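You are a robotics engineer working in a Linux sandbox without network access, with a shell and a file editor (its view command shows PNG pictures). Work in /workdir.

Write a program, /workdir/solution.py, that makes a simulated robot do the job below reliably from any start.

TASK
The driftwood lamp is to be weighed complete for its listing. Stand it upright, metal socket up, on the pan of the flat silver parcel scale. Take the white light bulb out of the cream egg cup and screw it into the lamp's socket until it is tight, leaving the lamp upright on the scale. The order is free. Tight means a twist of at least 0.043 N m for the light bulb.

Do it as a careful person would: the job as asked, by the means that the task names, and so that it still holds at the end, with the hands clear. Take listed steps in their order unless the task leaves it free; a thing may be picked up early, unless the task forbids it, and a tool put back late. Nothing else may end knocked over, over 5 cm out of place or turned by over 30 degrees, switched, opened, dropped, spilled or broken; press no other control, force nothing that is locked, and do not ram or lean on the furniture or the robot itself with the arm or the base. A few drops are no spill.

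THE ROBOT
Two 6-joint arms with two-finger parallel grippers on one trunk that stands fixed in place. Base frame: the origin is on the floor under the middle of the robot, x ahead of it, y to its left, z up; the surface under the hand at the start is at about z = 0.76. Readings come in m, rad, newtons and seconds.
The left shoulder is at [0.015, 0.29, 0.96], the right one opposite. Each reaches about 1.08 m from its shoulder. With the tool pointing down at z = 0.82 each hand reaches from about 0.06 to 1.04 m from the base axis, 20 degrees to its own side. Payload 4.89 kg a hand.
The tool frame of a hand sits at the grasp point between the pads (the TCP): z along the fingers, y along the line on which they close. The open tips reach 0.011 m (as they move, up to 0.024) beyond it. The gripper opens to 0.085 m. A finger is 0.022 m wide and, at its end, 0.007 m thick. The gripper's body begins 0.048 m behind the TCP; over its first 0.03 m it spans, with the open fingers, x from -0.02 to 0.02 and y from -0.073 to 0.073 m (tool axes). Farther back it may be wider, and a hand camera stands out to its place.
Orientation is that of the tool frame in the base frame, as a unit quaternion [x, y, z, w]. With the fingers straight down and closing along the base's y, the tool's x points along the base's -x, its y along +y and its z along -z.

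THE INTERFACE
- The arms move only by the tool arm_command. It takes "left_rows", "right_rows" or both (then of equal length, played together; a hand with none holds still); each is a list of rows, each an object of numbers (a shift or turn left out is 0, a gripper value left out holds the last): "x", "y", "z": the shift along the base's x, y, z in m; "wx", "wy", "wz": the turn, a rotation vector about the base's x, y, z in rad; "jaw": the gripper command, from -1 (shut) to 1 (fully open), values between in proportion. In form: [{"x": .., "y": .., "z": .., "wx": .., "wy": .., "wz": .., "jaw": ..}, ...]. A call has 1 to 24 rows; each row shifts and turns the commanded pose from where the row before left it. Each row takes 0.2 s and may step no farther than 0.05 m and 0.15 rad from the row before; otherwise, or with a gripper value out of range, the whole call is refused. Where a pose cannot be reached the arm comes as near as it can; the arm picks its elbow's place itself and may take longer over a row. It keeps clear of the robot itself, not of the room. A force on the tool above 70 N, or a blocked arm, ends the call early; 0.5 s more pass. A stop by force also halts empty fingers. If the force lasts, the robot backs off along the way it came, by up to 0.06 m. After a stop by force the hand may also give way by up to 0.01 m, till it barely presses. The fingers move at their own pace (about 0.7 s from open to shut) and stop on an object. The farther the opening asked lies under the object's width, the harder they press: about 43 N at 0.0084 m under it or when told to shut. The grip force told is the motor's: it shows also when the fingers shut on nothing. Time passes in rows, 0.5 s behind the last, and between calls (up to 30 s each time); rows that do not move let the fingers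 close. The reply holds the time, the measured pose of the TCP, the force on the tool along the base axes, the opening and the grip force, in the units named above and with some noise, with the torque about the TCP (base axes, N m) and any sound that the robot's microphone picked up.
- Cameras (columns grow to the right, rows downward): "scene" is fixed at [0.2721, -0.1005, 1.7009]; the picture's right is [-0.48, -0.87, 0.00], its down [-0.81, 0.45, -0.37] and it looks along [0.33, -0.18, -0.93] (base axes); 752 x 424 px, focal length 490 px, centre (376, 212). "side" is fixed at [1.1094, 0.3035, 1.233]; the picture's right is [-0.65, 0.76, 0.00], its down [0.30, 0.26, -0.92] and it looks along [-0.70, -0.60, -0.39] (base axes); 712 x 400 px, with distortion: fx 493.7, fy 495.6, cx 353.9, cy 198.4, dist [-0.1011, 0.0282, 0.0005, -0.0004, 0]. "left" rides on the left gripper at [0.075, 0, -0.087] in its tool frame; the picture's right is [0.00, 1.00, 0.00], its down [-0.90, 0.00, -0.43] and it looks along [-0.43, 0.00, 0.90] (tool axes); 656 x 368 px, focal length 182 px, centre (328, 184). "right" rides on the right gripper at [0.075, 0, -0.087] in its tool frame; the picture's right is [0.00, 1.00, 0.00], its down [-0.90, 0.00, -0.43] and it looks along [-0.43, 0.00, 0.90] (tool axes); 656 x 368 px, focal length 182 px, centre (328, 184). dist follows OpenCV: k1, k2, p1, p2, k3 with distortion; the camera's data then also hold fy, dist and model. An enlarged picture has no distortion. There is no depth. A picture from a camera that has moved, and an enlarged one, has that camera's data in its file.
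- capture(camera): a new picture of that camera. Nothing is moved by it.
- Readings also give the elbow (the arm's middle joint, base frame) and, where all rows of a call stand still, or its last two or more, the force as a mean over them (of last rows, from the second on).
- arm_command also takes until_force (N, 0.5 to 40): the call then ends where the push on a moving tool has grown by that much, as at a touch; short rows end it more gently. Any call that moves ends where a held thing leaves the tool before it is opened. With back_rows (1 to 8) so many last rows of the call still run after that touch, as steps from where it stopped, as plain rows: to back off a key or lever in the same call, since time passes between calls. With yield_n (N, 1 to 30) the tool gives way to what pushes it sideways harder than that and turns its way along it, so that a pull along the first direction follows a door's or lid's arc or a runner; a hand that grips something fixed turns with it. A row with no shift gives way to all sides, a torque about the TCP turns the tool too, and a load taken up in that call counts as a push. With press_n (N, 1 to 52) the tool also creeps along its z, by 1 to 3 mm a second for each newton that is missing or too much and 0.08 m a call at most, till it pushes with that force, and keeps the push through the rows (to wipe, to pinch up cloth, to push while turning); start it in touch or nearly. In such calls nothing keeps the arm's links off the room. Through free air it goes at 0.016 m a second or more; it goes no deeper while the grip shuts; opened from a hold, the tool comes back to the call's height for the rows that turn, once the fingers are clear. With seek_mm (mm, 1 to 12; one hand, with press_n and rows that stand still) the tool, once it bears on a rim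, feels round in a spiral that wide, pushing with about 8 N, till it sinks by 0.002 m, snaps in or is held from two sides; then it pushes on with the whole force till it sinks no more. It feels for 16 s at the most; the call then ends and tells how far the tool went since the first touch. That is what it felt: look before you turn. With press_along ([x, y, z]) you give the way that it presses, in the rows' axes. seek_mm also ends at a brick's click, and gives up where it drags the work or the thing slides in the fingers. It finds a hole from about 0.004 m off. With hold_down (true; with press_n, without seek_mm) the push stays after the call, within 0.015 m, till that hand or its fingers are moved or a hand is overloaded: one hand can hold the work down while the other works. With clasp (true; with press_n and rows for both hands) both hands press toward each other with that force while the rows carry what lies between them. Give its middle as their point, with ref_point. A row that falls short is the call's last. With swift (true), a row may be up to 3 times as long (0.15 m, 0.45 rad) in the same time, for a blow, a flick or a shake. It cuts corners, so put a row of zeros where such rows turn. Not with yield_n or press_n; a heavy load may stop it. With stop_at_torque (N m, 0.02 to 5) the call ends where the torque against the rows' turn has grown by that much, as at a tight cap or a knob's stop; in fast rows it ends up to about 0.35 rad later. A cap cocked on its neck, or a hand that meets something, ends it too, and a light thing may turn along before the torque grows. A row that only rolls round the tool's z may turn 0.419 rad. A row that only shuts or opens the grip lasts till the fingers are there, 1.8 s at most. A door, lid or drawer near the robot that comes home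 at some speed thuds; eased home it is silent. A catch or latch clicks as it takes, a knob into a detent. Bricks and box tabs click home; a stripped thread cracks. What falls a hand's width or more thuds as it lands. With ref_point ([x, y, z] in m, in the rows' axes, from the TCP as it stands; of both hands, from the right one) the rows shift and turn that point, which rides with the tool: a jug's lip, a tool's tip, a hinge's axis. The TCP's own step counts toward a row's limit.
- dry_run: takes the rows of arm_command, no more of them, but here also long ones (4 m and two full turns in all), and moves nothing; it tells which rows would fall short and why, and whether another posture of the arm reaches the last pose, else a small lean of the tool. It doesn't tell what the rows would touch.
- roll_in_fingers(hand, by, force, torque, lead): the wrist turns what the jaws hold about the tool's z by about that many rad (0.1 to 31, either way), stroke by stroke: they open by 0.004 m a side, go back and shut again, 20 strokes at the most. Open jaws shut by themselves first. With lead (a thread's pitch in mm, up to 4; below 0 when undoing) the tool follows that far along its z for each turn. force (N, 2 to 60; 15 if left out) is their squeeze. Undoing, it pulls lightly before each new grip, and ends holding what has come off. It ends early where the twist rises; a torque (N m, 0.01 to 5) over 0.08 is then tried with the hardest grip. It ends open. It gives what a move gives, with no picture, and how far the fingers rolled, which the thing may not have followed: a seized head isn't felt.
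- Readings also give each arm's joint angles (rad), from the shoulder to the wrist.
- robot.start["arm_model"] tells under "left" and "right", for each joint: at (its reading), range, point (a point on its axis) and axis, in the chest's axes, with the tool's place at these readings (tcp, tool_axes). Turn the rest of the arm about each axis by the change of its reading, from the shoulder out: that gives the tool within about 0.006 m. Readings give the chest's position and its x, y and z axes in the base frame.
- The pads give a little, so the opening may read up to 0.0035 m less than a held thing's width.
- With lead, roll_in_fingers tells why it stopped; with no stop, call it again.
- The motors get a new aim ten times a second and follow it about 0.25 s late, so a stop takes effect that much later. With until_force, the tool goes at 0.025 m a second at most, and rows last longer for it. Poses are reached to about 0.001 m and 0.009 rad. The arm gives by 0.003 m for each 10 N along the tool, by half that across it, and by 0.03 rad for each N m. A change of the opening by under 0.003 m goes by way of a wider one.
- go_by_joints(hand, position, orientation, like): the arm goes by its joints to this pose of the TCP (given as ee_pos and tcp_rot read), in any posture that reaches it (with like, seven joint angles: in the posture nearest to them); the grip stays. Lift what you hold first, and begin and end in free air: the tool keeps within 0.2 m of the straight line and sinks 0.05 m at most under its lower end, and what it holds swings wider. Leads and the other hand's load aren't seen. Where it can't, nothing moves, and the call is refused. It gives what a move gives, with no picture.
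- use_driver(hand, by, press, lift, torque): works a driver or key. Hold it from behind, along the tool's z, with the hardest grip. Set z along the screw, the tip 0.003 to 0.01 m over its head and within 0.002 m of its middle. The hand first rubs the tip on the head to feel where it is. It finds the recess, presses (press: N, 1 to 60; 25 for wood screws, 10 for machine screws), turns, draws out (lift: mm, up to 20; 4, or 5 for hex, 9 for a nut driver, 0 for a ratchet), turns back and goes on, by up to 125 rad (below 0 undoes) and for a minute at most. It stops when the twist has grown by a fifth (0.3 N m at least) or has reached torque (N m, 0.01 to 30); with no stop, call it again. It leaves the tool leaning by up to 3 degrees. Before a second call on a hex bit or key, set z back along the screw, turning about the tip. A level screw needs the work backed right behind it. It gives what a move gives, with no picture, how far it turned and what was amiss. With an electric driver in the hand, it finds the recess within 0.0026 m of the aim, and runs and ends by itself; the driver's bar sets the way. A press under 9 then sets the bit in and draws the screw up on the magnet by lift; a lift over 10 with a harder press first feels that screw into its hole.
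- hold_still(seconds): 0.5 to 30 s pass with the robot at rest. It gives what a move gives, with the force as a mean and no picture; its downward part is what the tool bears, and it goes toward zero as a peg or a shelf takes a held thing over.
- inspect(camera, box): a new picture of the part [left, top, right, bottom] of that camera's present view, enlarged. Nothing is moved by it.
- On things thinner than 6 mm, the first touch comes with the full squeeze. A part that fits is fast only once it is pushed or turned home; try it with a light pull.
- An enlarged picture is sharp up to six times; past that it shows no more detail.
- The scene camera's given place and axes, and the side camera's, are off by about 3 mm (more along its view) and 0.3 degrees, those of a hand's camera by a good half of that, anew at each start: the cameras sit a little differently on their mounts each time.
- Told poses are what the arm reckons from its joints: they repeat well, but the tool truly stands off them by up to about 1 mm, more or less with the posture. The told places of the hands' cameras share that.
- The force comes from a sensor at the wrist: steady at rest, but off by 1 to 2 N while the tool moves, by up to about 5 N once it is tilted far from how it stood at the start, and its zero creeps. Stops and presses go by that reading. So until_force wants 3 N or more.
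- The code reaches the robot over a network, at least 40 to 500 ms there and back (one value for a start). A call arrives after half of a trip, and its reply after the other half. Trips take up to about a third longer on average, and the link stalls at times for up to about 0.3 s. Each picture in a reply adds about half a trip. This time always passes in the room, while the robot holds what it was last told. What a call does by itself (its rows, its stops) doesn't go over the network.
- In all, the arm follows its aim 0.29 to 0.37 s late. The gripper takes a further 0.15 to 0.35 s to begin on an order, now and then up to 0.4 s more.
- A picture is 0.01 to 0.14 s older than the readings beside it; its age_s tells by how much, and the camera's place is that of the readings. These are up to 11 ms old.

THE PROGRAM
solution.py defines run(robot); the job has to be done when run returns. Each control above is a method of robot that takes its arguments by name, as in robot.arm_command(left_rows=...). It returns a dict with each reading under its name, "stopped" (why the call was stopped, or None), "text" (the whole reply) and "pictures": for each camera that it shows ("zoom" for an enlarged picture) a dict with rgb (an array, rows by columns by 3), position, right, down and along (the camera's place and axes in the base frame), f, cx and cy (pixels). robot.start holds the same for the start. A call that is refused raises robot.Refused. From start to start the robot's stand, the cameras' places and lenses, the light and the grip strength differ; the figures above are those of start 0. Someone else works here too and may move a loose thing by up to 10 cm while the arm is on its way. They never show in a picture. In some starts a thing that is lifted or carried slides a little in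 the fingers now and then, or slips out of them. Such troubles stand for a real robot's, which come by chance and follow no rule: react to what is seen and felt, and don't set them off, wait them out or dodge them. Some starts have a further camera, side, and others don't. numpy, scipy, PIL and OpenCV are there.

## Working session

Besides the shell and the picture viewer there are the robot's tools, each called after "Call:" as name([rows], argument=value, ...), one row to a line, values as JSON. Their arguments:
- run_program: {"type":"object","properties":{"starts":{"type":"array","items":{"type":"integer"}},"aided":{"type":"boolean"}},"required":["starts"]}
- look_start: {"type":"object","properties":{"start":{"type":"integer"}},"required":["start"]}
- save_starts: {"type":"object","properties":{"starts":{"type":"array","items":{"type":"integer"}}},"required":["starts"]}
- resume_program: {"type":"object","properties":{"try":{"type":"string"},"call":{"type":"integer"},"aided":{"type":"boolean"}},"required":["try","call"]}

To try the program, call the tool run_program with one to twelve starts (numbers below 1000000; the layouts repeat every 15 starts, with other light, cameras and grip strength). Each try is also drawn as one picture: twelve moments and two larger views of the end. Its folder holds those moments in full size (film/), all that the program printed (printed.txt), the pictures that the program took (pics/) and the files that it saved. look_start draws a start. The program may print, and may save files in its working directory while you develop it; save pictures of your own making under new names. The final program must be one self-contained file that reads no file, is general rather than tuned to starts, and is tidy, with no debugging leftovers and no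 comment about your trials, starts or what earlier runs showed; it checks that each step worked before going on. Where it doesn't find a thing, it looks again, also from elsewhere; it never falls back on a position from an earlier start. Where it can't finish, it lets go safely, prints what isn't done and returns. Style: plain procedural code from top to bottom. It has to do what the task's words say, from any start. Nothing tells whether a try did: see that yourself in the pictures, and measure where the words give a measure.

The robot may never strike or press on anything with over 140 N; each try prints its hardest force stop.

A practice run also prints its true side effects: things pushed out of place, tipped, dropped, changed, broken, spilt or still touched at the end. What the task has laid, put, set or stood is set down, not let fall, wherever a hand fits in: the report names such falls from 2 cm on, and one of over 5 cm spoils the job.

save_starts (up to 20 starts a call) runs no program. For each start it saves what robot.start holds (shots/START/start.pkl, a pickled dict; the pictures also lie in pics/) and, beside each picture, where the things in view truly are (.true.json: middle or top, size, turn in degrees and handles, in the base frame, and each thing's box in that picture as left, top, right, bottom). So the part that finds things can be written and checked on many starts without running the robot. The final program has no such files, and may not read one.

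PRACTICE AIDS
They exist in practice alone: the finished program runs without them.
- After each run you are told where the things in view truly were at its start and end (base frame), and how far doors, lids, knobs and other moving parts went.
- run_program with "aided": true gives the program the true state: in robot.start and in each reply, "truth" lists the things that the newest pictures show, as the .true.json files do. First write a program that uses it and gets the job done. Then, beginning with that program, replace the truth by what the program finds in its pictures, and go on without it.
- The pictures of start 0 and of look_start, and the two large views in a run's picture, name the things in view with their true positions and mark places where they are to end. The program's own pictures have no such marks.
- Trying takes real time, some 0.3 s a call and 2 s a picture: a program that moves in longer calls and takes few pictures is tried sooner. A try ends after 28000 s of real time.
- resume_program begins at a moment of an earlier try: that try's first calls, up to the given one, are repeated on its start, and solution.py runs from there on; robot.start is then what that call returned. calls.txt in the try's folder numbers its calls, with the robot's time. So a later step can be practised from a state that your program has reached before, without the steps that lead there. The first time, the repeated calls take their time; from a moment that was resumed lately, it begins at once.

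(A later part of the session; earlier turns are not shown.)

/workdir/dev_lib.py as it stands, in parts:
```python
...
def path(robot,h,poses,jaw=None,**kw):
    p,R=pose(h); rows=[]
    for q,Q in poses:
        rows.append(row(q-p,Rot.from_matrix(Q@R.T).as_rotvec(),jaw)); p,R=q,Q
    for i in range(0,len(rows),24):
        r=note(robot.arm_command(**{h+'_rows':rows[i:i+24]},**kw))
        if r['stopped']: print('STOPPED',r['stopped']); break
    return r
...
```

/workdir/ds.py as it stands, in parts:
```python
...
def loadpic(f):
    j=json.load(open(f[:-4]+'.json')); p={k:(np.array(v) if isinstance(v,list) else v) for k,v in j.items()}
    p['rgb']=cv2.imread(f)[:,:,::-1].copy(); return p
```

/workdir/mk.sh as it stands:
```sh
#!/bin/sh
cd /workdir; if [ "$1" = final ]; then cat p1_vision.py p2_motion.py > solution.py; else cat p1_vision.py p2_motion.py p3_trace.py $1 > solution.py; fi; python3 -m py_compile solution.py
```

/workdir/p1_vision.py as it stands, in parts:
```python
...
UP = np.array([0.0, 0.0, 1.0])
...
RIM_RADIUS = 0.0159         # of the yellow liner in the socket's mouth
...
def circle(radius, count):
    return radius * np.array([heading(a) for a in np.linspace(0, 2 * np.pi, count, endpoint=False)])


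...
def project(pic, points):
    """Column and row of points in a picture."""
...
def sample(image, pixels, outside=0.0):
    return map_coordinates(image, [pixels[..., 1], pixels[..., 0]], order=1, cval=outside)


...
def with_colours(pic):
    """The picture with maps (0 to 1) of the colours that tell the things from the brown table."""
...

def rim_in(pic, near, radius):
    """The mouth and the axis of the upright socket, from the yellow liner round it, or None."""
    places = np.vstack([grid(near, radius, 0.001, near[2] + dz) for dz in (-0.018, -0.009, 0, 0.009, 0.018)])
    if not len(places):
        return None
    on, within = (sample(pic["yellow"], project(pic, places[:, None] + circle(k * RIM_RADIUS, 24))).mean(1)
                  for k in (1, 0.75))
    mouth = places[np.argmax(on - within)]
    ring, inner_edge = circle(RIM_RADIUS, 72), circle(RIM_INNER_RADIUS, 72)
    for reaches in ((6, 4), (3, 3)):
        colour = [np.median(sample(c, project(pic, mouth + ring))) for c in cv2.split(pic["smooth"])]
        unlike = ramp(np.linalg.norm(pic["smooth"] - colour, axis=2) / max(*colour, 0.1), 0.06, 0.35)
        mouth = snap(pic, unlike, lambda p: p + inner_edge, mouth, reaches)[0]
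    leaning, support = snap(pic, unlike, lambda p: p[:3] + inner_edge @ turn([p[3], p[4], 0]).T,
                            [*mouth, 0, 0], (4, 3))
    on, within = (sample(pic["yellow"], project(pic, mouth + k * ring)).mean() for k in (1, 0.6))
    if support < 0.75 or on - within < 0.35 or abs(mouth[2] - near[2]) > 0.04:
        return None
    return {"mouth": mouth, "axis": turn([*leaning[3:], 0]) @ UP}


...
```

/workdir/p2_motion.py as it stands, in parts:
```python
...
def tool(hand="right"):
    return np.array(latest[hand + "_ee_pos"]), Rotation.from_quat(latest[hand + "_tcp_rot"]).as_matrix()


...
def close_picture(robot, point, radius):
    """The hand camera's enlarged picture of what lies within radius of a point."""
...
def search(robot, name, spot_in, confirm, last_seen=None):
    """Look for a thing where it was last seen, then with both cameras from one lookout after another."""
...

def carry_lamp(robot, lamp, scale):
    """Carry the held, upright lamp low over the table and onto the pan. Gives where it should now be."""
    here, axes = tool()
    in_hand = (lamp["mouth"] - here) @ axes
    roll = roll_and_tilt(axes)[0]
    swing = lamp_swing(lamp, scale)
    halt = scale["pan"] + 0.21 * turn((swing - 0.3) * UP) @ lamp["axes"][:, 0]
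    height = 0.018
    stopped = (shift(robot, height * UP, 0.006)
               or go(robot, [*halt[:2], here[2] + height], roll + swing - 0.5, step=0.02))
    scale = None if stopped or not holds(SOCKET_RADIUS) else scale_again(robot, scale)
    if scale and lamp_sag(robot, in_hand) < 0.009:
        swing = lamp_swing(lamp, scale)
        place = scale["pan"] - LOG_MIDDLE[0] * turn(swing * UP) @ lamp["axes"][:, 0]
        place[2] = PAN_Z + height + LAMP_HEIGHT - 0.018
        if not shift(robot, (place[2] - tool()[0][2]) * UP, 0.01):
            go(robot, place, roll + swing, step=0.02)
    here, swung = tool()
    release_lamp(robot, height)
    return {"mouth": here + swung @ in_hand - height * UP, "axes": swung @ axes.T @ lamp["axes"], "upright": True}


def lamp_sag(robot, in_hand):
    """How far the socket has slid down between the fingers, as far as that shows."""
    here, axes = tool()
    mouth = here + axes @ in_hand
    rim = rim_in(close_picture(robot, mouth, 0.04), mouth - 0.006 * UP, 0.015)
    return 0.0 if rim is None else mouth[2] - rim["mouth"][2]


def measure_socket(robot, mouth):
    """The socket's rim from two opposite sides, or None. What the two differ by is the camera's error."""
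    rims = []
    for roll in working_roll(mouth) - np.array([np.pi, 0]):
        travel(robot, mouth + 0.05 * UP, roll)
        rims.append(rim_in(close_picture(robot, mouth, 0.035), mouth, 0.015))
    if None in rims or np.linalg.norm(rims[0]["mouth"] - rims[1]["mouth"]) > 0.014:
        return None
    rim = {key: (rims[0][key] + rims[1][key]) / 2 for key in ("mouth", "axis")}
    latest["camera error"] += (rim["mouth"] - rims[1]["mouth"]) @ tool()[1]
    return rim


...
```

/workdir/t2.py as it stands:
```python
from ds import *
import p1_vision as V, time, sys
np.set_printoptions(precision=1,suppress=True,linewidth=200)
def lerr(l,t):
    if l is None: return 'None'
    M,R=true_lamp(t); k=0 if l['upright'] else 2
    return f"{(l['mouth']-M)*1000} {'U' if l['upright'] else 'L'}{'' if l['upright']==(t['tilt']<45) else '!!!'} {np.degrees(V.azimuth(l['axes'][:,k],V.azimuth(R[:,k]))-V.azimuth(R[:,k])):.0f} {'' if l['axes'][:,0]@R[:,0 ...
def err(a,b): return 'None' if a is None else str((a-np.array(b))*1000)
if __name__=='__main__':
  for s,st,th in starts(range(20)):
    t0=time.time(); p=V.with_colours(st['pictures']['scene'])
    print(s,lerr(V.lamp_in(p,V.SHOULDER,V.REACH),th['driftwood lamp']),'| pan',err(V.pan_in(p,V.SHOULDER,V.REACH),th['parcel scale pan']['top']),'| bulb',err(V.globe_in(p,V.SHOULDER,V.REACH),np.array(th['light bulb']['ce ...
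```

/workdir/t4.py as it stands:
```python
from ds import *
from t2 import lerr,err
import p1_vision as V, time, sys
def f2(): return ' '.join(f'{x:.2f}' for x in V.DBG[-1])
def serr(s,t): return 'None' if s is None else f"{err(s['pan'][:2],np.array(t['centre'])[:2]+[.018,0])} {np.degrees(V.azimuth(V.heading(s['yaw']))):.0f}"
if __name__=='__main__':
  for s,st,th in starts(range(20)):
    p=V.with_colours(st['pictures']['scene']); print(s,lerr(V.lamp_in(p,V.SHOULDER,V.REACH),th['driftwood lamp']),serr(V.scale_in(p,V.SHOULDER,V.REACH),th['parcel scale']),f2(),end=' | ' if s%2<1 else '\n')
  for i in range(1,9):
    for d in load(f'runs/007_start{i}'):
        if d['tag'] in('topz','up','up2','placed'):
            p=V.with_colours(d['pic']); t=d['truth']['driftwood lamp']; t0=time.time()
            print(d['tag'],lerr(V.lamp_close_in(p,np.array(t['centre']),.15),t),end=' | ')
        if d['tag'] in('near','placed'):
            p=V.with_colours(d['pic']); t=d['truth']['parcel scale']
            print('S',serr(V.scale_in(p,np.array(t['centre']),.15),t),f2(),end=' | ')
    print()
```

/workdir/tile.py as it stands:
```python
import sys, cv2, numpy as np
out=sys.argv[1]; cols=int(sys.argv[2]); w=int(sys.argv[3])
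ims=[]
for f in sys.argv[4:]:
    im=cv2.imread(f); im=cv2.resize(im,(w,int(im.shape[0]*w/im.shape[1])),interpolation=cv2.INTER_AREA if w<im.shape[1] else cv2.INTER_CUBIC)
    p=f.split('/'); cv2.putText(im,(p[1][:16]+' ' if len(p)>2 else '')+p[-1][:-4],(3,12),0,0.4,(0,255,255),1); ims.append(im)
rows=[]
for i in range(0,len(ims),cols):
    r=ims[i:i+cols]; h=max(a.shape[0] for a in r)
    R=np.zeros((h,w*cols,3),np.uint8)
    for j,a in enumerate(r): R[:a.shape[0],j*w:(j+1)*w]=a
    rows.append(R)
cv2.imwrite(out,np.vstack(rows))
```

Call:
run_program(starts=[1,8,20,21,22,23,24,25])

```text
start 1: the program ran to its end; ended at 324 s after 151 calls; force stops 0; side effects: none; picture: runs/009_start1/film.png
truly, at the start (base frame, m): driftwood lamp middle [0.689, -0.044, 0.803], turned 178.0 degrees; parcel scale pan top [0.553, -0.55, 0.778], turned -90.0 degrees; lamp cord middle [0.698, -0.395, 0.764]; lamp plug middle [0.835, -0.46, 0.769], turned 0.0 degrees; parcel scale middle [0.535, -0.55, 0.769], turned -90.0 degrees; lamp switch middle [0.681, -0.014, 0.806], slid to 0.0 (shut 0.0, open 0.007); spray cleaner trigger middle [0.952, -0.635, 0.985], turned to -0.0 degrees (shut 0.0, open 20.0); spray cleaner middle [0.94, -0.6, 0.895], turned 110.0 degrees; sponge middle [0.925, -0.47, 0.776]; parcel scale tare button middle [0.449, -0.605, 0.779], slid to -0.0 (shut 0.0, open 0.002); blue egg cup middle [0.93, -0.335, 0.791], turned -90.0 degrees; light bulb middle [0.9, -0.22, 0.819], turned -90.0 degrees; china egg cup middle [0.9, -0.22, 0.781], turned -90.0 degrees; woven basket middle [0.869, 0.077, 0.847], turned -90.0 degrees; towel tassel middle [0.801, -0.003, 0.782]; towel tassel middle [0.813, -0.009, 0.778]
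truly, at the end (base frame, m): driftwood lamp middle [0.552, -0.552, 0.843], turned 85.0 degrees; parcel scale pan top [0.553, -0.55, 0.778], turned -90.0 degrees; coffee mug middle [0.569, 0.496, 0.819], turned -90.0 degrees; light bulb middle [0.552, -0.543, 0.938], turned 74.0 degrees; china coaster middle [0.568, 0.506, 0.766], turned -90.0 degrees; footed bowl middle [0.678, 0.412, 0.794], turned -90.0 degrees; lamp switch middle [0.549, -0.543, 0.872], slid to 0.0 (shut 0.0, open 0.007)
truly, parts that move: lamp switch slides from 0 (shut) to 7 (open) mm: 0 at the start, 0 to 0 on the way, 0 at the end; spray cleaner trigger turns from 0 (shut) to 20 (open) degrees: -0 at the start, -0 to -0 on the way, -0 at the end; parcel scale tare button slides from 0 (shut) to 2 (open) mm: -0 at the start, -0 to -0 on the way, -0 at the end; centre contact slides from 0 (shut) to 2 (open) mm: -0 at the start, -0 to 1.2 on the way, 1.2 at the end
Done: the lamp stands on the scale with its bulb screwed tight.

start 8: the program ran to its end; ended at 266 s after 146 calls; force stops 0; side effects: none; picture: runs/009_start8/film.png
truly, at the start (base frame, m): driftwood lamp middle [0.639, -0.044, 0.803], turned 178.0 degrees; parcel scale pan top [0.503, -0.55, 0.778], turned -90.0 degrees; parcel scale middle [0.485, -0.55, 0.769], turned -90.0 degrees; lamp switch middle [0.631, -0.014, 0.806], slid to 0.0 (shut 0.0, open 0.007); parcel scale tare button middle [0.399, -0.605, 0.779], slid to -0.0 (shut 0.0, open 0.002); lamp cord middle [0.648, -0.395, 0.764]; lamp plug middle [0.785, -0.46, 0.769], turned 0.0 degrees; towel tassel middle [0.751, -0.003, 0.782]; towel tassel middle [0.763, -0.008, 0.778]; woven basket middle [0.819, 0.078, 0.847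], turned -90.0 degrees; towel tassel middle [0.781, -0.013, 0.78]; towel tassel middle [0.796, -0.014, 0.782]; towel tassel middle [0.815, -0.014, 0.782]; fringed towel middle [0.811, 0.075, 0.78], its own corners [[0.87, 0.136, 0.783], [0.872, 0.013, 0.776], [0.879, 0.014, 0.797], [0.875, 0.136, 0.793]], 26% lying open; spray cleaner trigger middle [0.903, -0.634, 0.985], turned to -0.0 degrees (shut 0.0, open 20.0); spray cleaner middle [0.89, -0.6, 0.895], turned 110.0 degrees
truly, at the end (base frame, m): driftwood lamp middle [0.502, -0.547, 0.843], turned 88.0 degrees; parcel scale pan top [0.503, -0.55, 0.778], turned -90.0 degrees; coffee mug middle [0.519, 0.496, 0.819], turned -90.0 degrees; light bulb middle [0.503, -0.538, 0.938], turned 74.0 degrees; china coaster middle [0.518, 0.506, 0.766], turned -90.0 degrees; footed bowl middle [0.627, 0.413, 0.794], turned -90.0 degrees; lamp switch middle [0.499, -0.538, 0.872], slid to 0.0 (shut 0.0, open 0.007); smoked glass leaf dish middle [0.674, 0.528, 0.772], turned -90.0 degrees; lamp cord middle [0.633, -0.441, 0.766]
truly, parts that move: lamp switch slides from 0 (shut) to 7 (open) mm: 0 at the start, 0 to 0 on the way, 0 at the end; parcel scale tare button slides from 0 (shut) to 2 (open) mm: -0 at the start, -0 to -0 on the way, -0 at the end; spray cleaner trigger turns from 0 (shut) to 20 (open) degrees: -0 at the start, -0 to -0 on the way, -0 at the end; centre contact slides from 0 (shut) to 2 (open) mm: -0 at the start, -0 to 1.2 on the way, 1.2 at the end
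Done: the lamp stands on the scale with its bulb screwed tight.

start 20: the program ran to its end; ended at 243 s after 141 calls; force stops 0; side effects: none; picture: runs/009_start20/film.png
truly, at the start (base frame, m): driftwood lamp middle [0.639, -0.044, 0.803], turned 178.0 degrees; parcel scale pan top [0.503, -0.55, 0.778], turned -90.0 degrees; lamp switch middle [0.631, -0.014, 0.806], slid to 0.0 (shut 0.0, open 0.007); towel tassel middle [0.751, -0.003, 0.782]; towel tassel middle [0.763, -0.008, 0.778]; woven basket middle [0.819, 0.078, 0.847], turned -90.0 degrees; towel tassel middle [0.781, -0.013, 0.78]; lamp cord middle [0.648, -0.395, 0.764]; towel tassel middle [0.796, -0.014, 0.782]; towel tassel middle [0.815, -0.014, 0.782]; fringed towel middle [0.811, 0.075, 0.78], its own corners [[0.87, 0.136, 0.783], [0.872, 0.013, 0.776], [0.879, 0.014, 0.797], [0.875, 0.136, 0.793]], 26% lying open; towel tassel middle [0.832, -0.014, 0.782]; round wooden tray middle [0.816, 0.07, 0.771], turned -90.0 degrees; parcel scale middle [0.485, -0.55, 0.769], turned -90.0 degrees; towel tassel middle [0.847, -0.013, 0.781]; towel tassel middle [0.866, -0.009, 0.778]
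truly, at the end (base frame, m): driftwood lamp middle [0.502, -0.551, 0.843], turned 85.0 degrees; parcel scale pan top [0.503, -0.55, 0.778], turned -90.0 degrees; coffee mug middle [0.519, 0.496, 0.819], turned -90.0 degrees; light bulb middle [0.502, -0.542, 0.938], turned 78.0 degrees; china coaster middle [0.518, 0.506, 0.766], turned -90.0 degrees; footed bowl middle [0.627, 0.413, 0.794], turned -90.0 degrees; lamp switch middle [0.499, -0.542, 0.872], slid to 0.0 (shut 0.0, open 0.007); smoked glass leaf dish middle [0.674, 0.528, 0.772], turned -90.0 degrees; lamp cord middle [0.635, -0.438, 0.766]
truly, parts that move: lamp switch slides from 0 (shut) to 7 (open) mm: 0 at the start, 0 to 0 on the way, 0 at the end; parcel scale tare button slides from 0 (shut) to 2 (open) mm: -0 at the start, -0 to -0 on the way, -0 at the end; centre contact slides from 0 (shut) to 2 (open) mm: -0 at the start, -0 to 1.2 on the way, 1.2 at the end
Done: the lamp stands on the scale with its bulb screwed tight.

start 21: the program ran to its end; ended at 293 s after 141 calls; force stops 0; side effects: none; picture: runs/009_start21/film.png
truly, at the start (base frame, m): driftwood lamp middle [0.639, 0.006, 0.803], turned 178.0 degrees; parcel scale pan top [0.503, -0.5, 0.778], turned -90.0 degrees; lamp switch middle [0.631, 0.036, 0.806], slid to 0.0 (shut 0.0, open 0.007); woven basket middle [0.819, 0.127, 0.847], turned -90.0 degrees; towel tassel middle [0.751, 0.047, 0.782]; towel tassel middle [0.763, 0.041, 0.778]; fringed towel middle [0.812, 0.125, 0.78], its own corners [[0.87, 0.186, 0.783], [0.872, 0.063, 0.776], [0.879, 0.064, 0.797], [0.875, 0.186, 0.793]], 26% lying open; plastic wrap middle [0.813, 0.279, 0.798]; towel tassel middle [0.781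, 0.037, 0.78]; espresso cup middle [0.801, 0.279, 0.797], turned -90.0 degrees; round wooden tray middle [0.817, 0.12, 0.771], turned -90.0 degrees; towel tassel middle [0.796, 0.036, 0.782]; square saucer middle [0.813, 0.278, 0.767], turned -88.0 degrees; towel tassel middle [0.815, 0.036, 0.782]; spray cleaner trigger middle [0.902, -0.585, 0.985], turned to -0.0 degrees (shut 0.0, open 20.0); towel tassel middle [0.832, 0.036, 0.782]
truly, at the end (base frame, m): driftwood lamp middle [0.504, -0.5, 0.843], turned 91.0 degrees; parcel scale pan top [0.503, -0.5, 0.778], turned -90.0 degrees; light bulb middle [0.504, -0.491, 0.938], turned 81.0 degrees; coffee mug middle [0.519, 0.546, 0.819], turned -90.0 degrees; lamp switch middle [0.5, -0.491, 0.872], slid to 0.0 (shut 0.0, open 0.007); footed bowl middle [0.628, 0.462, 0.794], turned -90.0 degrees; china coaster middle [0.518, 0.556, 0.766], turned -90.0 degrees; lamp cord middle [0.633, -0.39, 0.767]; parcel scale middle [0.485, -0.5, 0.769], turned -90.0 degrees; smoked glass leaf dish middle [0.674, 0.578, 0.772], turned -90.0 degrees
truly, parts that move: lamp switch slides from 0 (shut) to 7 (open) mm: 0 at the start, 0 to 0 on the way, 0 at the end; spray cleaner trigger turns from 0 (shut) to 20 (open) degrees: -0 at the start, -0 to -0 on the way, -0 at the end; parcel scale tare button slides from 0 (shut) to 2 (open) mm: -0 at the start, -0 to -0 on the way, -0 at the end; centre contact slides from 0 (shut) to 2 (open) mm: -0 at the start, -0 to 1.2 on the way, 1.2 at the end
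Done: the lamp stands on the scale with its bulb screwed tight.

start 22: the program ran to its end; ended at 286 s after 141 calls; force stops 0; side effects: none; picture: runs/009_start22/film.png
truly, at the start (base frame, m): driftwood lamp middle [0.689, -0.044, 0.803], turned 178.0 degrees; parcel scale pan top [0.553, -0.55, 0.778], turned -90.0 degrees; lamp switch middle [0.681, -0.014, 0.806], slid to 0.0 (shut 0.0, open 0.007); parcel scale middle [0.535, -0.55, 0.769], turned -90.0 degrees; parcel scale tare button middle [0.449, -0.605, 0.779], slid to -0.0 (shut 0.0, open 0.002); lamp cord middle [0.698, -0.395, 0.764]; towel tassel middle [0.801, -0.003, 0.782]; woven basket middle [0.869, 0.077, 0.847], turned -90.0 degrees; towel tassel middle [0.813, -0.009, 0.778]; towel tassel middle [0.831, -0.013, 0.78]; towel tassel middle [0.846, -0.014, 0.782]; fringed towel middle [0.861, 0.075, 0.78], its own corners [[0.92, 0.136, 0.783], [0.922, 0.013, 0.776], [0.929, 0.014, 0.797], [0.925, 0.136, 0.793]], 26% lying open; towel tassel middle [0.865, -0.014, 0.782]; round wooden tray middle [0.867, 0.07, 0.771], turned -90.0 degrees; plastic wrap middle [0.863, 0.229, 0.798]; towel tassel middle [0.882, -0.014, 0.782]
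truly, at the end (base frame, m): driftwood lamp middle [0.555, -0.552, 0.843], turned 94.0 degrees; parcel scale pan top [0.553, -0.55, 0.778], turned -90.0 degrees; coffee mug middle [0.569, 0.496, 0.819], turned -90.0 degrees; light bulb middle [0.554, -0.543, 0.938], turned 82.0 degrees; china coaster middle [0.568, 0.506, 0.766], turned -90.0 degrees; footed bowl middle [0.678, 0.412, 0.794], turned -90.0 degrees; lamp switch middle [0.551, -0.543, 0.872], slid to 0.0 (shut 0.0, open 0.007)
truly, parts that move: lamp switch slides from 0 (shut) to 7 (open) mm: 0 at the start, 0 to 0 on the way, 0 at the end; parcel scale tare button slides from 0 (shut) to 2 (open) mm: -0 at the start, -0 to -0 on the way, -0 at the end; spray cleaner trigger turns from 0 (shut) to 20 (open) degrees: -0 at the start, -0 to -0 on the way, -0 at the end; centre contact slides from 0 (shut) to 2 (open) mm: -0 at the start, -0 to 1.2 on the way, 1.2 at the end
Done: the lamp stands on the scale with its bulb screwed tight.

start 23: the program ran to its end; ended at 254 s after 151 calls; force stops 0; side effects: none; picture: runs/009_start23/film.png
truly, at the start (base frame, m): driftwood lamp middle [0.639, -0.044, 0.803], turned 178.0 degrees; parcel scale pan top [0.503, -0.55, 0.778], turned -90.0 degrees; lamp switch middle [0.631, -0.014, 0.806], slid to 0.0 (shut 0.0, open 0.007); parcel scale middle [0.485, -0.55, 0.769], turned -90.0 degrees; parcel scale tare button middle [0.399, -0.605, 0.779], slid to -0.0 (shut 0.0, open 0.002); lamp cord middle [0.648, -0.395, 0.764]; towel tassel middle [0.751, -0.003, 0.782]; woven basket middle [0.819, 0.078, 0.847], turned -90.0 degrees; towel tassel middle [0.763, -0.008, 0.778]; towel tassel middle [0.781, -0.013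, 0.78]; towel tassel middle [0.796, -0.014, 0.782]; fringed towel middle [0.811, 0.075, 0.78], its own corners [[0.87, 0.136, 0.783], [0.872, 0.013, 0.776], [0.879, 0.014, 0.797], [0.875, 0.136, 0.793]], 26% lying open; towel tassel middle [0.815, -0.014, 0.782]; round wooden tray middle [0.816, 0.07, 0.771], turned -90.0 degrees; plastic wrap middle [0.813, 0.229, 0.798]; towel tassel middle [0.832, -0.014, 0.782]
truly, at the end (base frame, m): driftwood lamp middle [0.506, -0.549, 0.843], turned 90.0 degrees; parcel scale pan top [0.503, -0.55, 0.778], turned -90.0 degrees; coffee mug middle [0.519, 0.496, 0.819], turned -90.0 degrees; light bulb middle [0.506, -0.54, 0.938], turned 78.0 degrees; china coaster middle [0.518, 0.506, 0.766], turned -90.0 degrees; footed bowl middle [0.627, 0.413, 0.794], turned -90.0 degrees; lamp switch middle [0.502, -0.54, 0.872], slid to 0.0 (shut 0.0, open 0.007); smoked glass leaf dish middle [0.674, 0.528, 0.772], turned -90.0 degrees; lamp cord middle [0.633, -0.439, 0.767]
truly, parts that move: lamp switch slides from 0 (shut) to 7 (open) mm: 0 at the start, 0 to 0 on the way, 0 at the end; parcel scale tare button slides from 0 (shut) to 2 (open) mm: -0 at the start, -0 to -0 on the way, -0 at the end; spray cleaner trigger turns from 0 (shut) to 20 (open) degrees: -0 at the start, -0 to -0 on the way, -0 at the end; centre contact slides from 0 (shut) to 2 (open) mm: -0 at the start, -0 to 1.2 on the way, 1.2 at the end
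Done: the lamp stands on the scale with its bulb screwed tight.

start 24: the program ran to its end; ended at 268 s after 139 calls; force stops 0; side effects: none; picture: runs/009_start24/film.png
truly, at the start (base frame, m): driftwood lamp middle [0.639, 0.006, 0.803], turned 178.0 degrees; parcel scale pan top [0.503, -0.5, 0.778], turned -90.0 degrees; lamp switch middle [0.631, 0.036, 0.806], slid to 0.0 (shut 0.0, open 0.007); parcel scale middle [0.485, -0.5, 0.769], turned -90.0 degrees; lamp cord middle [0.648, -0.345, 0.764]; towel tassel middle [0.751, 0.047, 0.782]; woven basket middle [0.819, 0.127, 0.847], turned -90.0 degrees; parcel scale tare button middle [0.399, -0.555, 0.779], slid to -0.0 (shut 0.0, open 0.002); towel tassel middle [0.763, 0.041, 0.778]; towel tassel middle [0.781, 0.037, 0.78]; towel tassel middle [0.796, 0.036, 0.782]; fringed towel middle [0.812, 0.125, 0.78], its own corners [[0.87, 0.186, 0.783], [0.872, 0.063, 0.776], [0.879, 0.064, 0.797], [0.875, 0.186, 0.793]], 26% lying open; towel tassel middle [0.815, 0.036, 0.782]; round wooden tray middle [0.817, 0.12, 0.771], turned -90.0 degrees; plastic wrap middle [0.813, 0.279, 0.798]; lamp plug middle [0.785, -0.41, 0.769], turned 0.0 degrees
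truly, at the end (base frame, m): driftwood lamp middle [0.51, -0.497, 0.843], turned 102.0 degrees; parcel scale pan top [0.503, -0.5, 0.778], turned -90.0 degrees; light bulb middle [0.508, -0.489, 0.938], turned 87.0 degrees; coffee mug middle [0.519, 0.546, 0.819], turned -90.0 degrees; lamp switch middle [0.505, -0.489, 0.872], slid to 0.0 (shut 0.0, open 0.007); footed bowl middle [0.628, 0.462, 0.794], turned -90.0 degrees; china coaster middle [0.518, 0.556, 0.766], turned -90.0 degrees; lamp cord middle [0.629, -0.394, 0.766]; parcel scale middle [0.485, -0.5, 0.769], turned -90.0 degrees; smoked glass leaf dish middle [0.674, 0.578, 0.772], turned -90.0 degrees
truly, parts that move: lamp switch slides from 0 (shut) to 7 (open) mm: 0 at the start, 0 to 0 on the way, 0 at the end; parcel scale tare button slides from 0 (shut) to 2 (open) mm: -0 at the start, -0 to -0 on the way, -0 at the end; spray cleaner trigger turns from 0 (shut) to 20 (open) degrees: -0 at the start, -0 to -0 on the way, -0 at the end; centre contact slides from 0 (shut) to 2 (open) mm: -0 at the start, -0 to 1.2 on the way, 1.2 at the end
Done: the lamp stands on the scale with its bulb screwed tight.

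start 25: the program ran to its end; ended at 246 s after 138 calls; force stops 0; side effects: none; picture: runs/009_start25/film.png
truly, at the start (base frame, m): driftwood lamp middle [0.689, -0.044, 0.803], turned 178.0 degrees; parcel scale pan top [0.553, -0.55, 0.778], turned -90.0 degrees; lamp switch middle [0.681, -0.014, 0.806], slid to 0.0 (shut 0.0, open 0.007); parcel scale middle [0.535, -0.55, 0.769], turned -90.0 degrees; parcel scale tare button middle [0.449, -0.605, 0.779], slid to -0.0 (shut 0.0, open 0.002); lamp cord middle [0.698, -0.395, 0.764]; towel tassel middle [0.801, -0.003, 0.782]; towel tassel middle [0.813, -0.008, 0.778]; woven basket middle [0.869, 0.078, 0.847], turned -90.0 degrees; towel tassel middle [0.831, -0.013, 0.78]; towel tassel middle [0.846, -0.014, 0.782]; fringed towel middle [0.861, 0.075, 0.78], its own corners [[0.92, 0.136, 0.783], [0.922, 0.013, 0.776], [0.929, 0.014, 0.797], [0.925, 0.136, 0.793]], 26% lying open; plastic wrap middle [0.863, 0.229, 0.798]; round wooden tray middle [0.866, 0.07, 0.771], turned -90.0 degrees; towel tassel middle [0.865, -0.014, 0.782]; espresso cup middle [0.851, 0.229, 0.797], turned -90.0 degrees
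truly, at the end (base frame, m): driftwood lamp middle [0.544, -0.552, 0.843], turned 92.0 degrees; parcel scale pan top [0.553, -0.55, 0.778], turned -90.0 degrees; coffee mug middle [0.569, 0.496, 0.819], turned -90.0 degrees; light bulb middle [0.544, -0.543, 0.938], turned -94.0 degrees; china coaster middle [0.568, 0.506, 0.766], turned -90.0 degrees; footed bowl middle [0.677, 0.413, 0.794], turned -90.0 degrees; lamp switch middle [0.54, -0.543, 0.872], slid to 0.0 (shut 0.0, open 0.007); smoked glass leaf dish middle [0.724, 0.528, 0.772], turned -90.0 degrees
truly, parts that move: lamp switch slides from 0 (shut) to 7 (open) mm: 0 at the start, 0 to 0 on the way, 0 at the end; parcel scale tare button slides from 0 (shut) to 2 (open) mm: -0 at the start, -0 to -0 on the way, -0 at the end; spray cleaner trigger turns from 0 (shut) to 20 (open) degrees: -0 at the start, -0 to -0 on the way, -0 at the end; centre contact slides from 0 (shut) to 2 (open) mm: -0 at the start, -0 to 1.2 on the way, 1.2 at the end
Done: the lamp stands on the scale with its bulb screwed tight.
```

```bash
cd /workdir && grep -A70 -m1 fetch_bulb runs/009_start25/log.txt | cut -c1-190; cat > rs.py <<'EOF'
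import sys,re,glob
for d in sorted(glob.glob(f'runs/{sys.argv[1]}_start*'),key=lambda s:int(s.split('start')[-1])):
    L=open(d+'/log.txt').read().split('\n')
    c=lambda k:sum(k in l for l in L)
    z=[re.search(r'centre=\[([^\]]*)\]',l).group(1).split()[2] for l in L if 'bulb_in_hand -> {' in l]
    st=[re.search(r' w\S+ (\S+)',l).group(1) for l in L if 'take_socket' in l][:1]
    print(d[9:],'grip',*st,'takes',c('take_socket'),'fetch',c('fetch_bulb'),'touch',c('lower_to'),'sag',*[l.split()[-1] for l in L if 'lamp_sag' in l],'z',*[x[2:] for x in z[3:]],'tw',*[l.split()[-1][:-1] for l in L if 'mean_twist' in l],'None:',*[l.split()[1] for l in L if '-> None' in l and 'twist' not in l and 'let_go' not in l],'nopip',c('axis=None'))
    for l in L:
        if '!!' in l: print(l[:260])
EOF
python3 rs.py 009
```

```text
 110.5 fetch_bulb -> True @[0.618, -0.5474, 1.0139] w0.0597 28.2 F[0.9, -0.2, 0.0] T[0.03, 0.14, -0.01]
 111.5  bulb_in_hand -> {centre=[ 0.619  -0.5482  1.0137] axis=[0.015  0.035  0.9993]} @[0.6182, -0.5487, 1.0136] w0.0597 28.7 F[0.3, 0.3, -0.2] T[-0.03, 0.05, -0.01]
 113.5  bulb_in_hand -> {centre=[ 0.5482 -0.5451  1.0089] axis=[0. 0. 1.]} @[0.5472, -0.5457, 1.0089] w0.0597 28.2 F[0.5, -1.0, 0.1] T[0.16, 0.1, 0.0]
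 114.8  bulb_in_hand -> {centre=[ 0.5482 -0.5452  0.9916] axis=[0. 0. 1.]} @[0.5471, -0.5455, 0.9918] w0.0597 28.8 F[0.5, -0.8, -0.8] T[0.12, 0.07, 0.0]
 117.9  lower_to_touch -> True @[0.546, -0.5459, 0.9788] w0.0597 28.9 F[0.6, -0.4, 1.2] T[0.08, 0.08, 0.0]
 119.2  twist -> None @[0.5461, -0.5459, 0.9787] w0.0597 28.9 F[0.4, 0.2, 5.3] T[0.03, 0.1, 0.01]
 126.3  twist -> None @[0.5491, -0.5439, 0.9717] w0.0597 28.7 F[0.2, -0.4, -0.7] T[0.06, 0.02, -0.01]
 126.3  bulb_in_hand -> {centre=[ 0.5469 -0.5438  0.9722] axis=[0.0649 0.005  0.9979]} @[0.5491, -0.5439, 0.9717] w0.0597 28.7 F[0.2, -0.4, -0.7] T[0.06, 0.02, -0.01]
 126.3 start_bulb -> [ 0.5476 -0.5451  0.9077]
 133.4 bulb_in_hand -> {centre=[ 0.5436 -0.5434  0.9698] axis=[0.005 0.005 1.   ]} @[0.5491, -0.5445, 0.9703] w0.0788 0.1 F[0.3, 0.3, 0.4] T[-0.04, 0.04, -0.02]
 137.9 grip_globe -> True @[0.5437, -0.5431, 0.9698] w0.0597 28.4 F[0.2, -0.4, 0.3] T[0.04, 0.06, -0.01]
 139.3 twist -> None @[0.5438, -0.5432, 0.9698] w0.0597 28.7 F[-0.5, 0.0, 7.1] T[0.08, 0.12, -0.01]
 144.8 twist -> None @[0.5434, -0.5439, 0.9682] w0.0597 28.5 F[2.7, -0.5, 7.1] T[-0.02, 0.12, 0.0]
 151.6 bulb_in_hand -> {centre=[ 0.5432 -0.5435  0.968 ] axis=[0.005 0.    1.   ]} @[0.543, -0.5436, 0.9657] w0.0788 0.0 F[0.9, 0.1, 0.7] T[-0.01, 0.13, 0.0]
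 155.9 grip_globe -> True @[0.5434, -0.5435, 0.9684] w0.0597 28.6 F[0.3, 0.0, 0.8] T[0.01, 0.05, -0.02]
 157.2 twist -> None @[0.5435, -0.5435, 0.9683] w0.0597 28.9 F[-0.8, 0.1, 7.1] T[0.11, 0.08, -0.02]
 162.7 twist -> None @[0.544, -0.5435, 0.9664] w0.0597 28.8 F[2.6, -0.9, 8.0] T[0.07, 0.02, 0.0]
 169.4 bulb_in_hand -> {centre=[ 0.543  -0.5429  0.9661] axis=[0.005 0.    1.   ]} @[0.543, -0.5429, 0.9635] w0.0788 0.0 F[-0.3, -0.4, 0.3] T[0.07, -0.05, 0.0]
 173.7 grip_globe -> True @[0.5439, -0.5437, 0.9668] w0.0597 28.7 F[-0.1, 0.0, 1.0] T[0.01, -0.01, -0.01]
 175.0 twist -> None @[0.5439, -0.5436, 0.9668] w0.0597 28.9 F[-0.8, 0.3, 7.3] T[0.03, 0.05, -0.02]
 180.5 twist -> None @[0.5428, -0.5431, 0.9651] w0.0597 29.2 F[1.6, -1.6, 7.1] T[0.07, 0.01, 0.02]
 187.4 bulb_in_hand -> {centre=[ 0.5426 -0.5431  0.9644] axis=[0. 0. 1.]} @[0.5426, -0.543, 0.9623] w0.0788 0.0 F[0.1, -0.6, 0.1] T[0.09, 0.04, 0.0]
 191.7 grip_globe -> True @[0.5425, -0.5429, 0.9649] w0.0597 28.9 F[0.5, -0.5, 0.1] T[0.05, 0.1, -0.02]
 193.0 twist -> None @[0.5426, -0.5429, 0.9648] w0.0597 29.5 F[-1.1, -0.1, 9.4] T[0.14, 0.05, -0.02]
 198.5 twist -> None @[0.5441, -0.543, 0.9631] w0.0597 28.8 F[0.6, 1.0, 5.2] T[-0.03, 0.03, 0.0]
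 205.2 bulb_in_hand -> {centre=[ 0.5433 -0.5423  0.9625] axis=[0.005 0.    1.   ]} @[0.5435, -0.5434, 0.9604] w0.0788 0.2 F[0.0, -0.2, 0.2] T[0.03, 0.0, 0.01]
 209.6 grip_globe -> True @[0.5437, -0.5433, 0.963] w0.0597 29.0 F[0.2, -0.1, 0.4] T[0.05, 0.0, -0.03]
 210.9 twist -> None @[0.5438, -0.5432, 0.9629] w0.0597 29.0 F[-0.2, 0.7, 7.3] T[0.04, 0.09, -0.03]
 216.5 twist -> stopped in row 24 (right hand): the torque grew by the amount asked; the commanded pose is @[0.5438, -0.5426, 0.9609] w0.0597 28.8 F[1.4, -0.4, -0.2] T[0.17, 0.04, -0.04]
 223.3 bulb_in_hand -> {centre=[ 0.5433 -0.5418  0.961 ] axis=[0.005 0.    1.   ]} @[0.5435, -0.5425, 0.9608] w0.0788 0.0 F[0.4, -0.4, 0.4] T[0.07, 0.06, 0.01]
 229.8 mean_twist -> -0.0067
 233.8 grip_globe -> True @[0.5436, -0.5426, 0.9612] w0.0597 29.0 F[0.3, -0.3, 0.5] T[0.03, 0.06, 0.0]
 235.2 twist -> None @[0.5436, -0.5425, 0.9612] w0.0597 28.6 F[-0.9, 0.2, 7.1] T[0.07, 0.09, 0.0]
 236.2  twist -> None @[0.5439, -0.5423, 0.9611] w0.0597 29.3 F[-1.1, 0.8, 9.5] T[0.08, 0.12, 0.11]
 240.5  mean_twist -> 0.0650
 240.5 tighten -> True
 243.7 globe_in -> [ 0.5432 -0.5417  0.9606]
start1 grip 28.8 takes 2 fetch 1 touch 3 sag 0.0000 z 9683 9678 9661 9643 9622 9608 tw -0.006 0.007 0.035 0.030 0.057 0.090 None: scale_in nopip 0
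start8 grip 24.0 takes 2 fetch 1 touch 3 sag 0.0000 z 9685 9682 9664 9646 9629 9611 tw -0.003 0.030 0.057 0.047 0.142 None: nopip 0
start20 grip 27.1 takes 2 fetch 1 touch 3 sag 0.0000 z 9677 9678 966 9641 9622 9606 tw 0.006 0.042 0.032 0.125 None: nopip 0
start21 grip 33.7 takes 2 fetch 1 touch 3 sag 0.0000 z 9676 9676 966 9641 9624 9607 tw -0.010 0.040 0.060 0.112 None: scale_in nopip 0
start22 grip 32.9 takes 2 fetch 1 touch 3 sag 0.0000 z 9679 9677 9658 9641 9623 9605 tw -0.005 0.022 0.025 0.135 None: nopip 0
start23 grip 40.6 takes 2 fetch 1 touch 3 sag 0.0000 z 969 9686 9668 965 9634 9616 tw 0.008 0.035 0.015 0.012 0.060 0.170 None: lamp_close_in nopip 0
start24 grip 38.4 takes 2 fetch 1 touch 3 sag 0.0000 z 9688 9685 9662 9647 963 9612 tw 0.005 0.047 0.042 0.130 None: nopip 1
start25 grip 36.2 takes 2 fetch 1 touch 3 sag 0.0000 z 9722 9698 968 9661 9644 9625 961 tw -0.006 0.065 None: nopip 0
```

```bash
cd /workdir && cat > t6.py <<'EOF'
from t4 import *
import os,re
fs=[]
for d in sorted(glob.glob('runs/009_start*')):
    f=sorted(glob.glob(d+'/pics/*.png')); n=[int(os.path.basename(x)[:3]) for x in f]
    i=[k for k in range(len(f)) if n[k]>35 and f[k].endswith('right.png')][0]
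    fs+=[f[i+1]]
    if len(fs) in(1,4,7,10): fs.append(f[i])
print(fs)
os.system('python3 tile.py my/a.png 4 440 '+' '.join(fs))
EOF
python3 t6.py; grep -B3 -A3 "lamp_close_in -> None" runs/009_start23/log.txt | cut -c1-150
```

```text
['runs/009_start1/pics/044_zoom.png', 'runs/009_start1/pics/043_right.png', 'runs/009_start20/pics/042_zoom.png', 'runs/009_start21/pics/044_zoom.png', 'runs/009_start21/pics/043_right.png', 'runs/009_start22/pics/044_zoom.png', 'runs/009_start23/pics/041_zoom.png', 'runs/009_start23/pics/040_right.png', 'runs/009_start24/pics/042_zoom.png', 'runs/009_start25/pics/040_zoom.png', 'runs/009_start25/pics/039_right.png', 'runs/009_start8/pics/043_zoom.png']
  27.9 take_socket -> True @[0.6305, 0.0058, 0.8023] w0.0352 40.6 F[0.3, 1.8, -0.4] T[-0.18, 0.06, 0.05]
  34.3  lower_to_touch -> True @[0.6283, -0.0578, 0.8755] w0.0352 41.1 F[1.3, -1.9, -2.2] T[0.11, 0.05, 0.16]
  37.4 stand_lamp_up -> {mouth=[ 0.628  -0.058   0.8972] yaw=178 upright=True}
  40.0 lamp_close_in -> None
  40.0 lamp_in -> {mouth=[ 0.63   -0.0598  0.889 ] yaw=179 upright=True score=0.9925}
  42.4 lamp_close_in -> {mouth=[ 0.6273 -0.0583  0.8867] yaw=178 upright=True}
  51.1 take_socket -> True @[0.6287, -0.058, 0.8692] w0.0355 40.7 F[0.5, -0.3, 0.2] T[0.05, 0.04, 0.01]
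```

View /workdir/my/a.png

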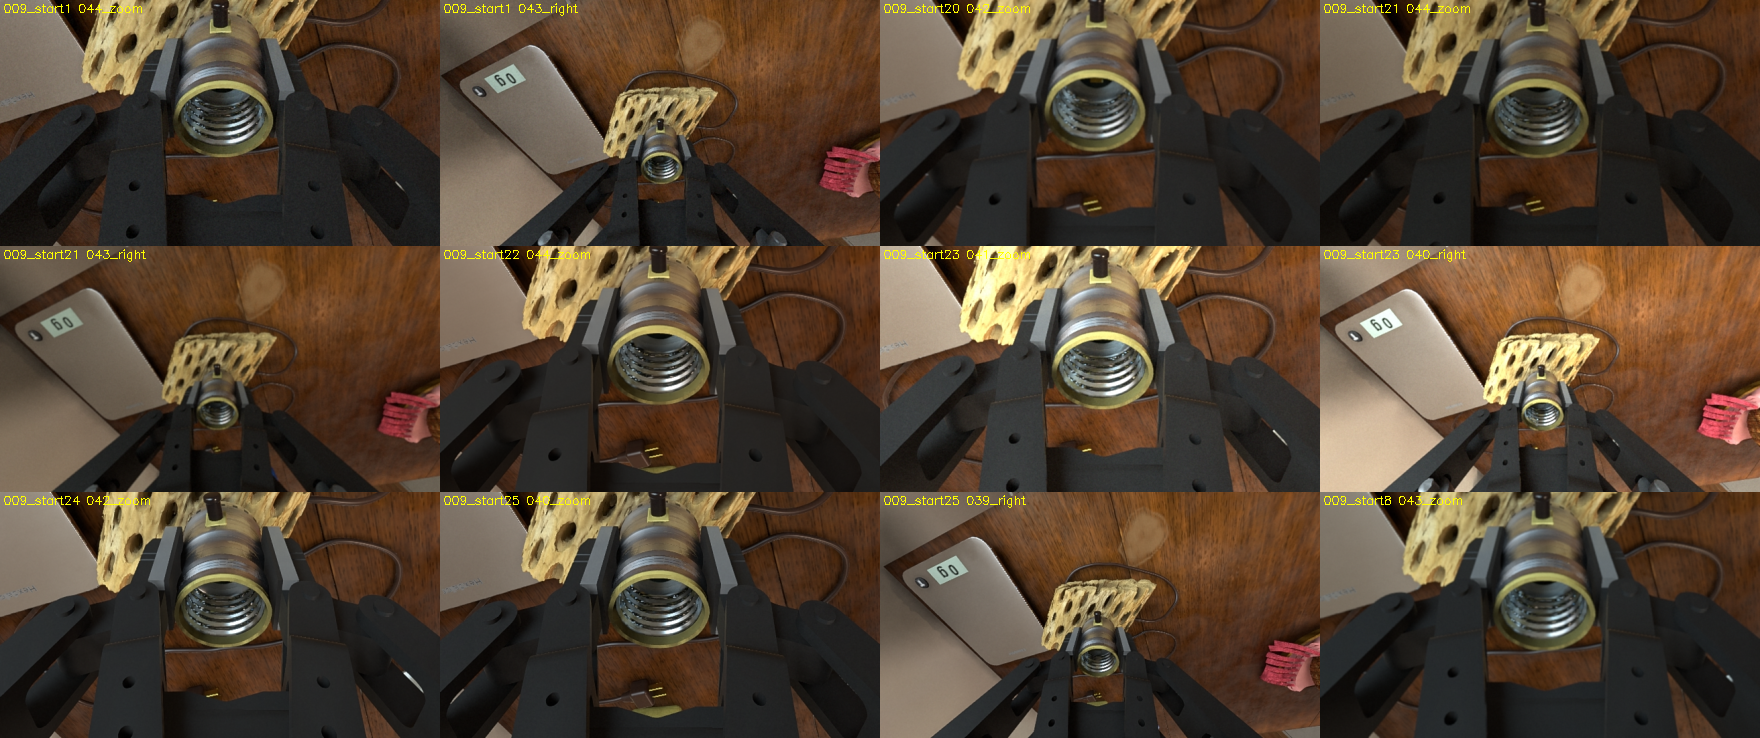

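```bash
cd /workdir && cat > ed.py <<'EOF'
def edit(f,*pairs):
    s=open(f).read()
    for a,b in zip(pairs[::2],pairs[1::2]):
        assert s.count(a)==1,(s.count(a),a)
        s=s.replace(a,b)
    open(f,'w').write(s)
def swap(f,start,end,new):
    s=open(f).read(); a=s.index(start); b=s.index(end,a+1) if end else len(s)
    open(f,'w').write(s[:a]+new+s[b:])
EOF
python3 - <<'EOF'
from ed import *
edit('p1_vision.py','''def rim_in(pic''','''def rim_match(pic, places):
    """How much a level yellow ring, hollow and of the rim's size, shows round each place (up to 1)."""
    on, within = (sample(pic["yellow"], project(pic, places[..., None, :] + circle(k * RIM_RADIUS, 24))).mean(-1)
                  for k in (1, 0.7))
    return on - within


def rim_in(pic''','''    on, within = (sample(pic["yellow"], project(pic, places[:, None] + circle(k * RIM_RADIUS, 24))).mean(1)
                  for k in (1, 0.75))
    mouth = places[np.argmax(on - within)]
''','''    mouth = places[np.argmax(rim_match(pic, places))]
''','''    on, within = (sample(pic["yellow"], project(pic, mouth + k * ring)).mean() for k in (1, 0.6))
    if support < 0.75 or on - within < 0.35 or''','''    if support < 0.75 or rim_match(pic, mouth) < 0.35 or''')
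swap('p2_motion.py','def lamp_sag','def measure_socket','')
edit('p2_motion.py','def carry_lamp','''def lamp_sag(robot, in_hand):
    """How far the socket has slid down between the fingers."""
    here, axes = tool()
    mouth = here + axes @ in_hand
    slides = np.array([[0, y, z] for y in np.arange(-0.003, 0.0031, 0.001) for z in np.arange(-0.005, 0.03, 0.0005)])
    return slides[np.argmax(rim_match(close_picture(robot, mouth, 0.04), mouth + slides @ axes.T)), 2]


def carry_lamp''')
EOF
cat > t6.py <<'EOF'
from t4 import *
for f in ['runs/009_start1/pics/044_zoom.png','runs/009_start20/pics/042_zoom.png', 'runs/009_start21/pics/044_zoom.png', 'runs/009_start22/pics/044_zoom.png', 'runs/009_start23/pics/041_zoom.png','runs/009_start24/pics/042_zoom.png', 'runs/009_start25/pics/040_zoom.png','runs/009_start8/pics/043_zoom.png']:
    p=V.with_colours(loadpic(f)); y=p['right']; z=-UP; x=np.cross(y,z); axes=np.column_stack([x,y,z])
    here=p['position']-axes@[.075,0,-.087]; mouth=here+.018*UP
    slides = np.array([[0, y, z] for y in np.arange(-0.003, 0.0031, 0.001) for z in np.arange(-0.005, 0.03, 0.0005)])
    m=V.rim_match(p,mouth+slides@axes.T); print(slides[m.argmax()]*1000,round(m.max(),2),round(m[slides[:,2]>.009].max(),2))
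EOF
python3 t6.py; ./mk.sh
```

```text
[0.  1.  3.5] 0.85 0.0
[ 0.  -3.   5.5] 0.86 0.4
[ 0. -2.  3.] 0.8 0.02
[ 0.  -2.   2.5] 0.81 0.02
[0. 2. 1.] 0.89 0.04
[0.  1.  3.5] 0.71 0.01
[ 0. -2.  2.] 0.85 0.02
[0.  0.  3.5] 0.9 0.02
```

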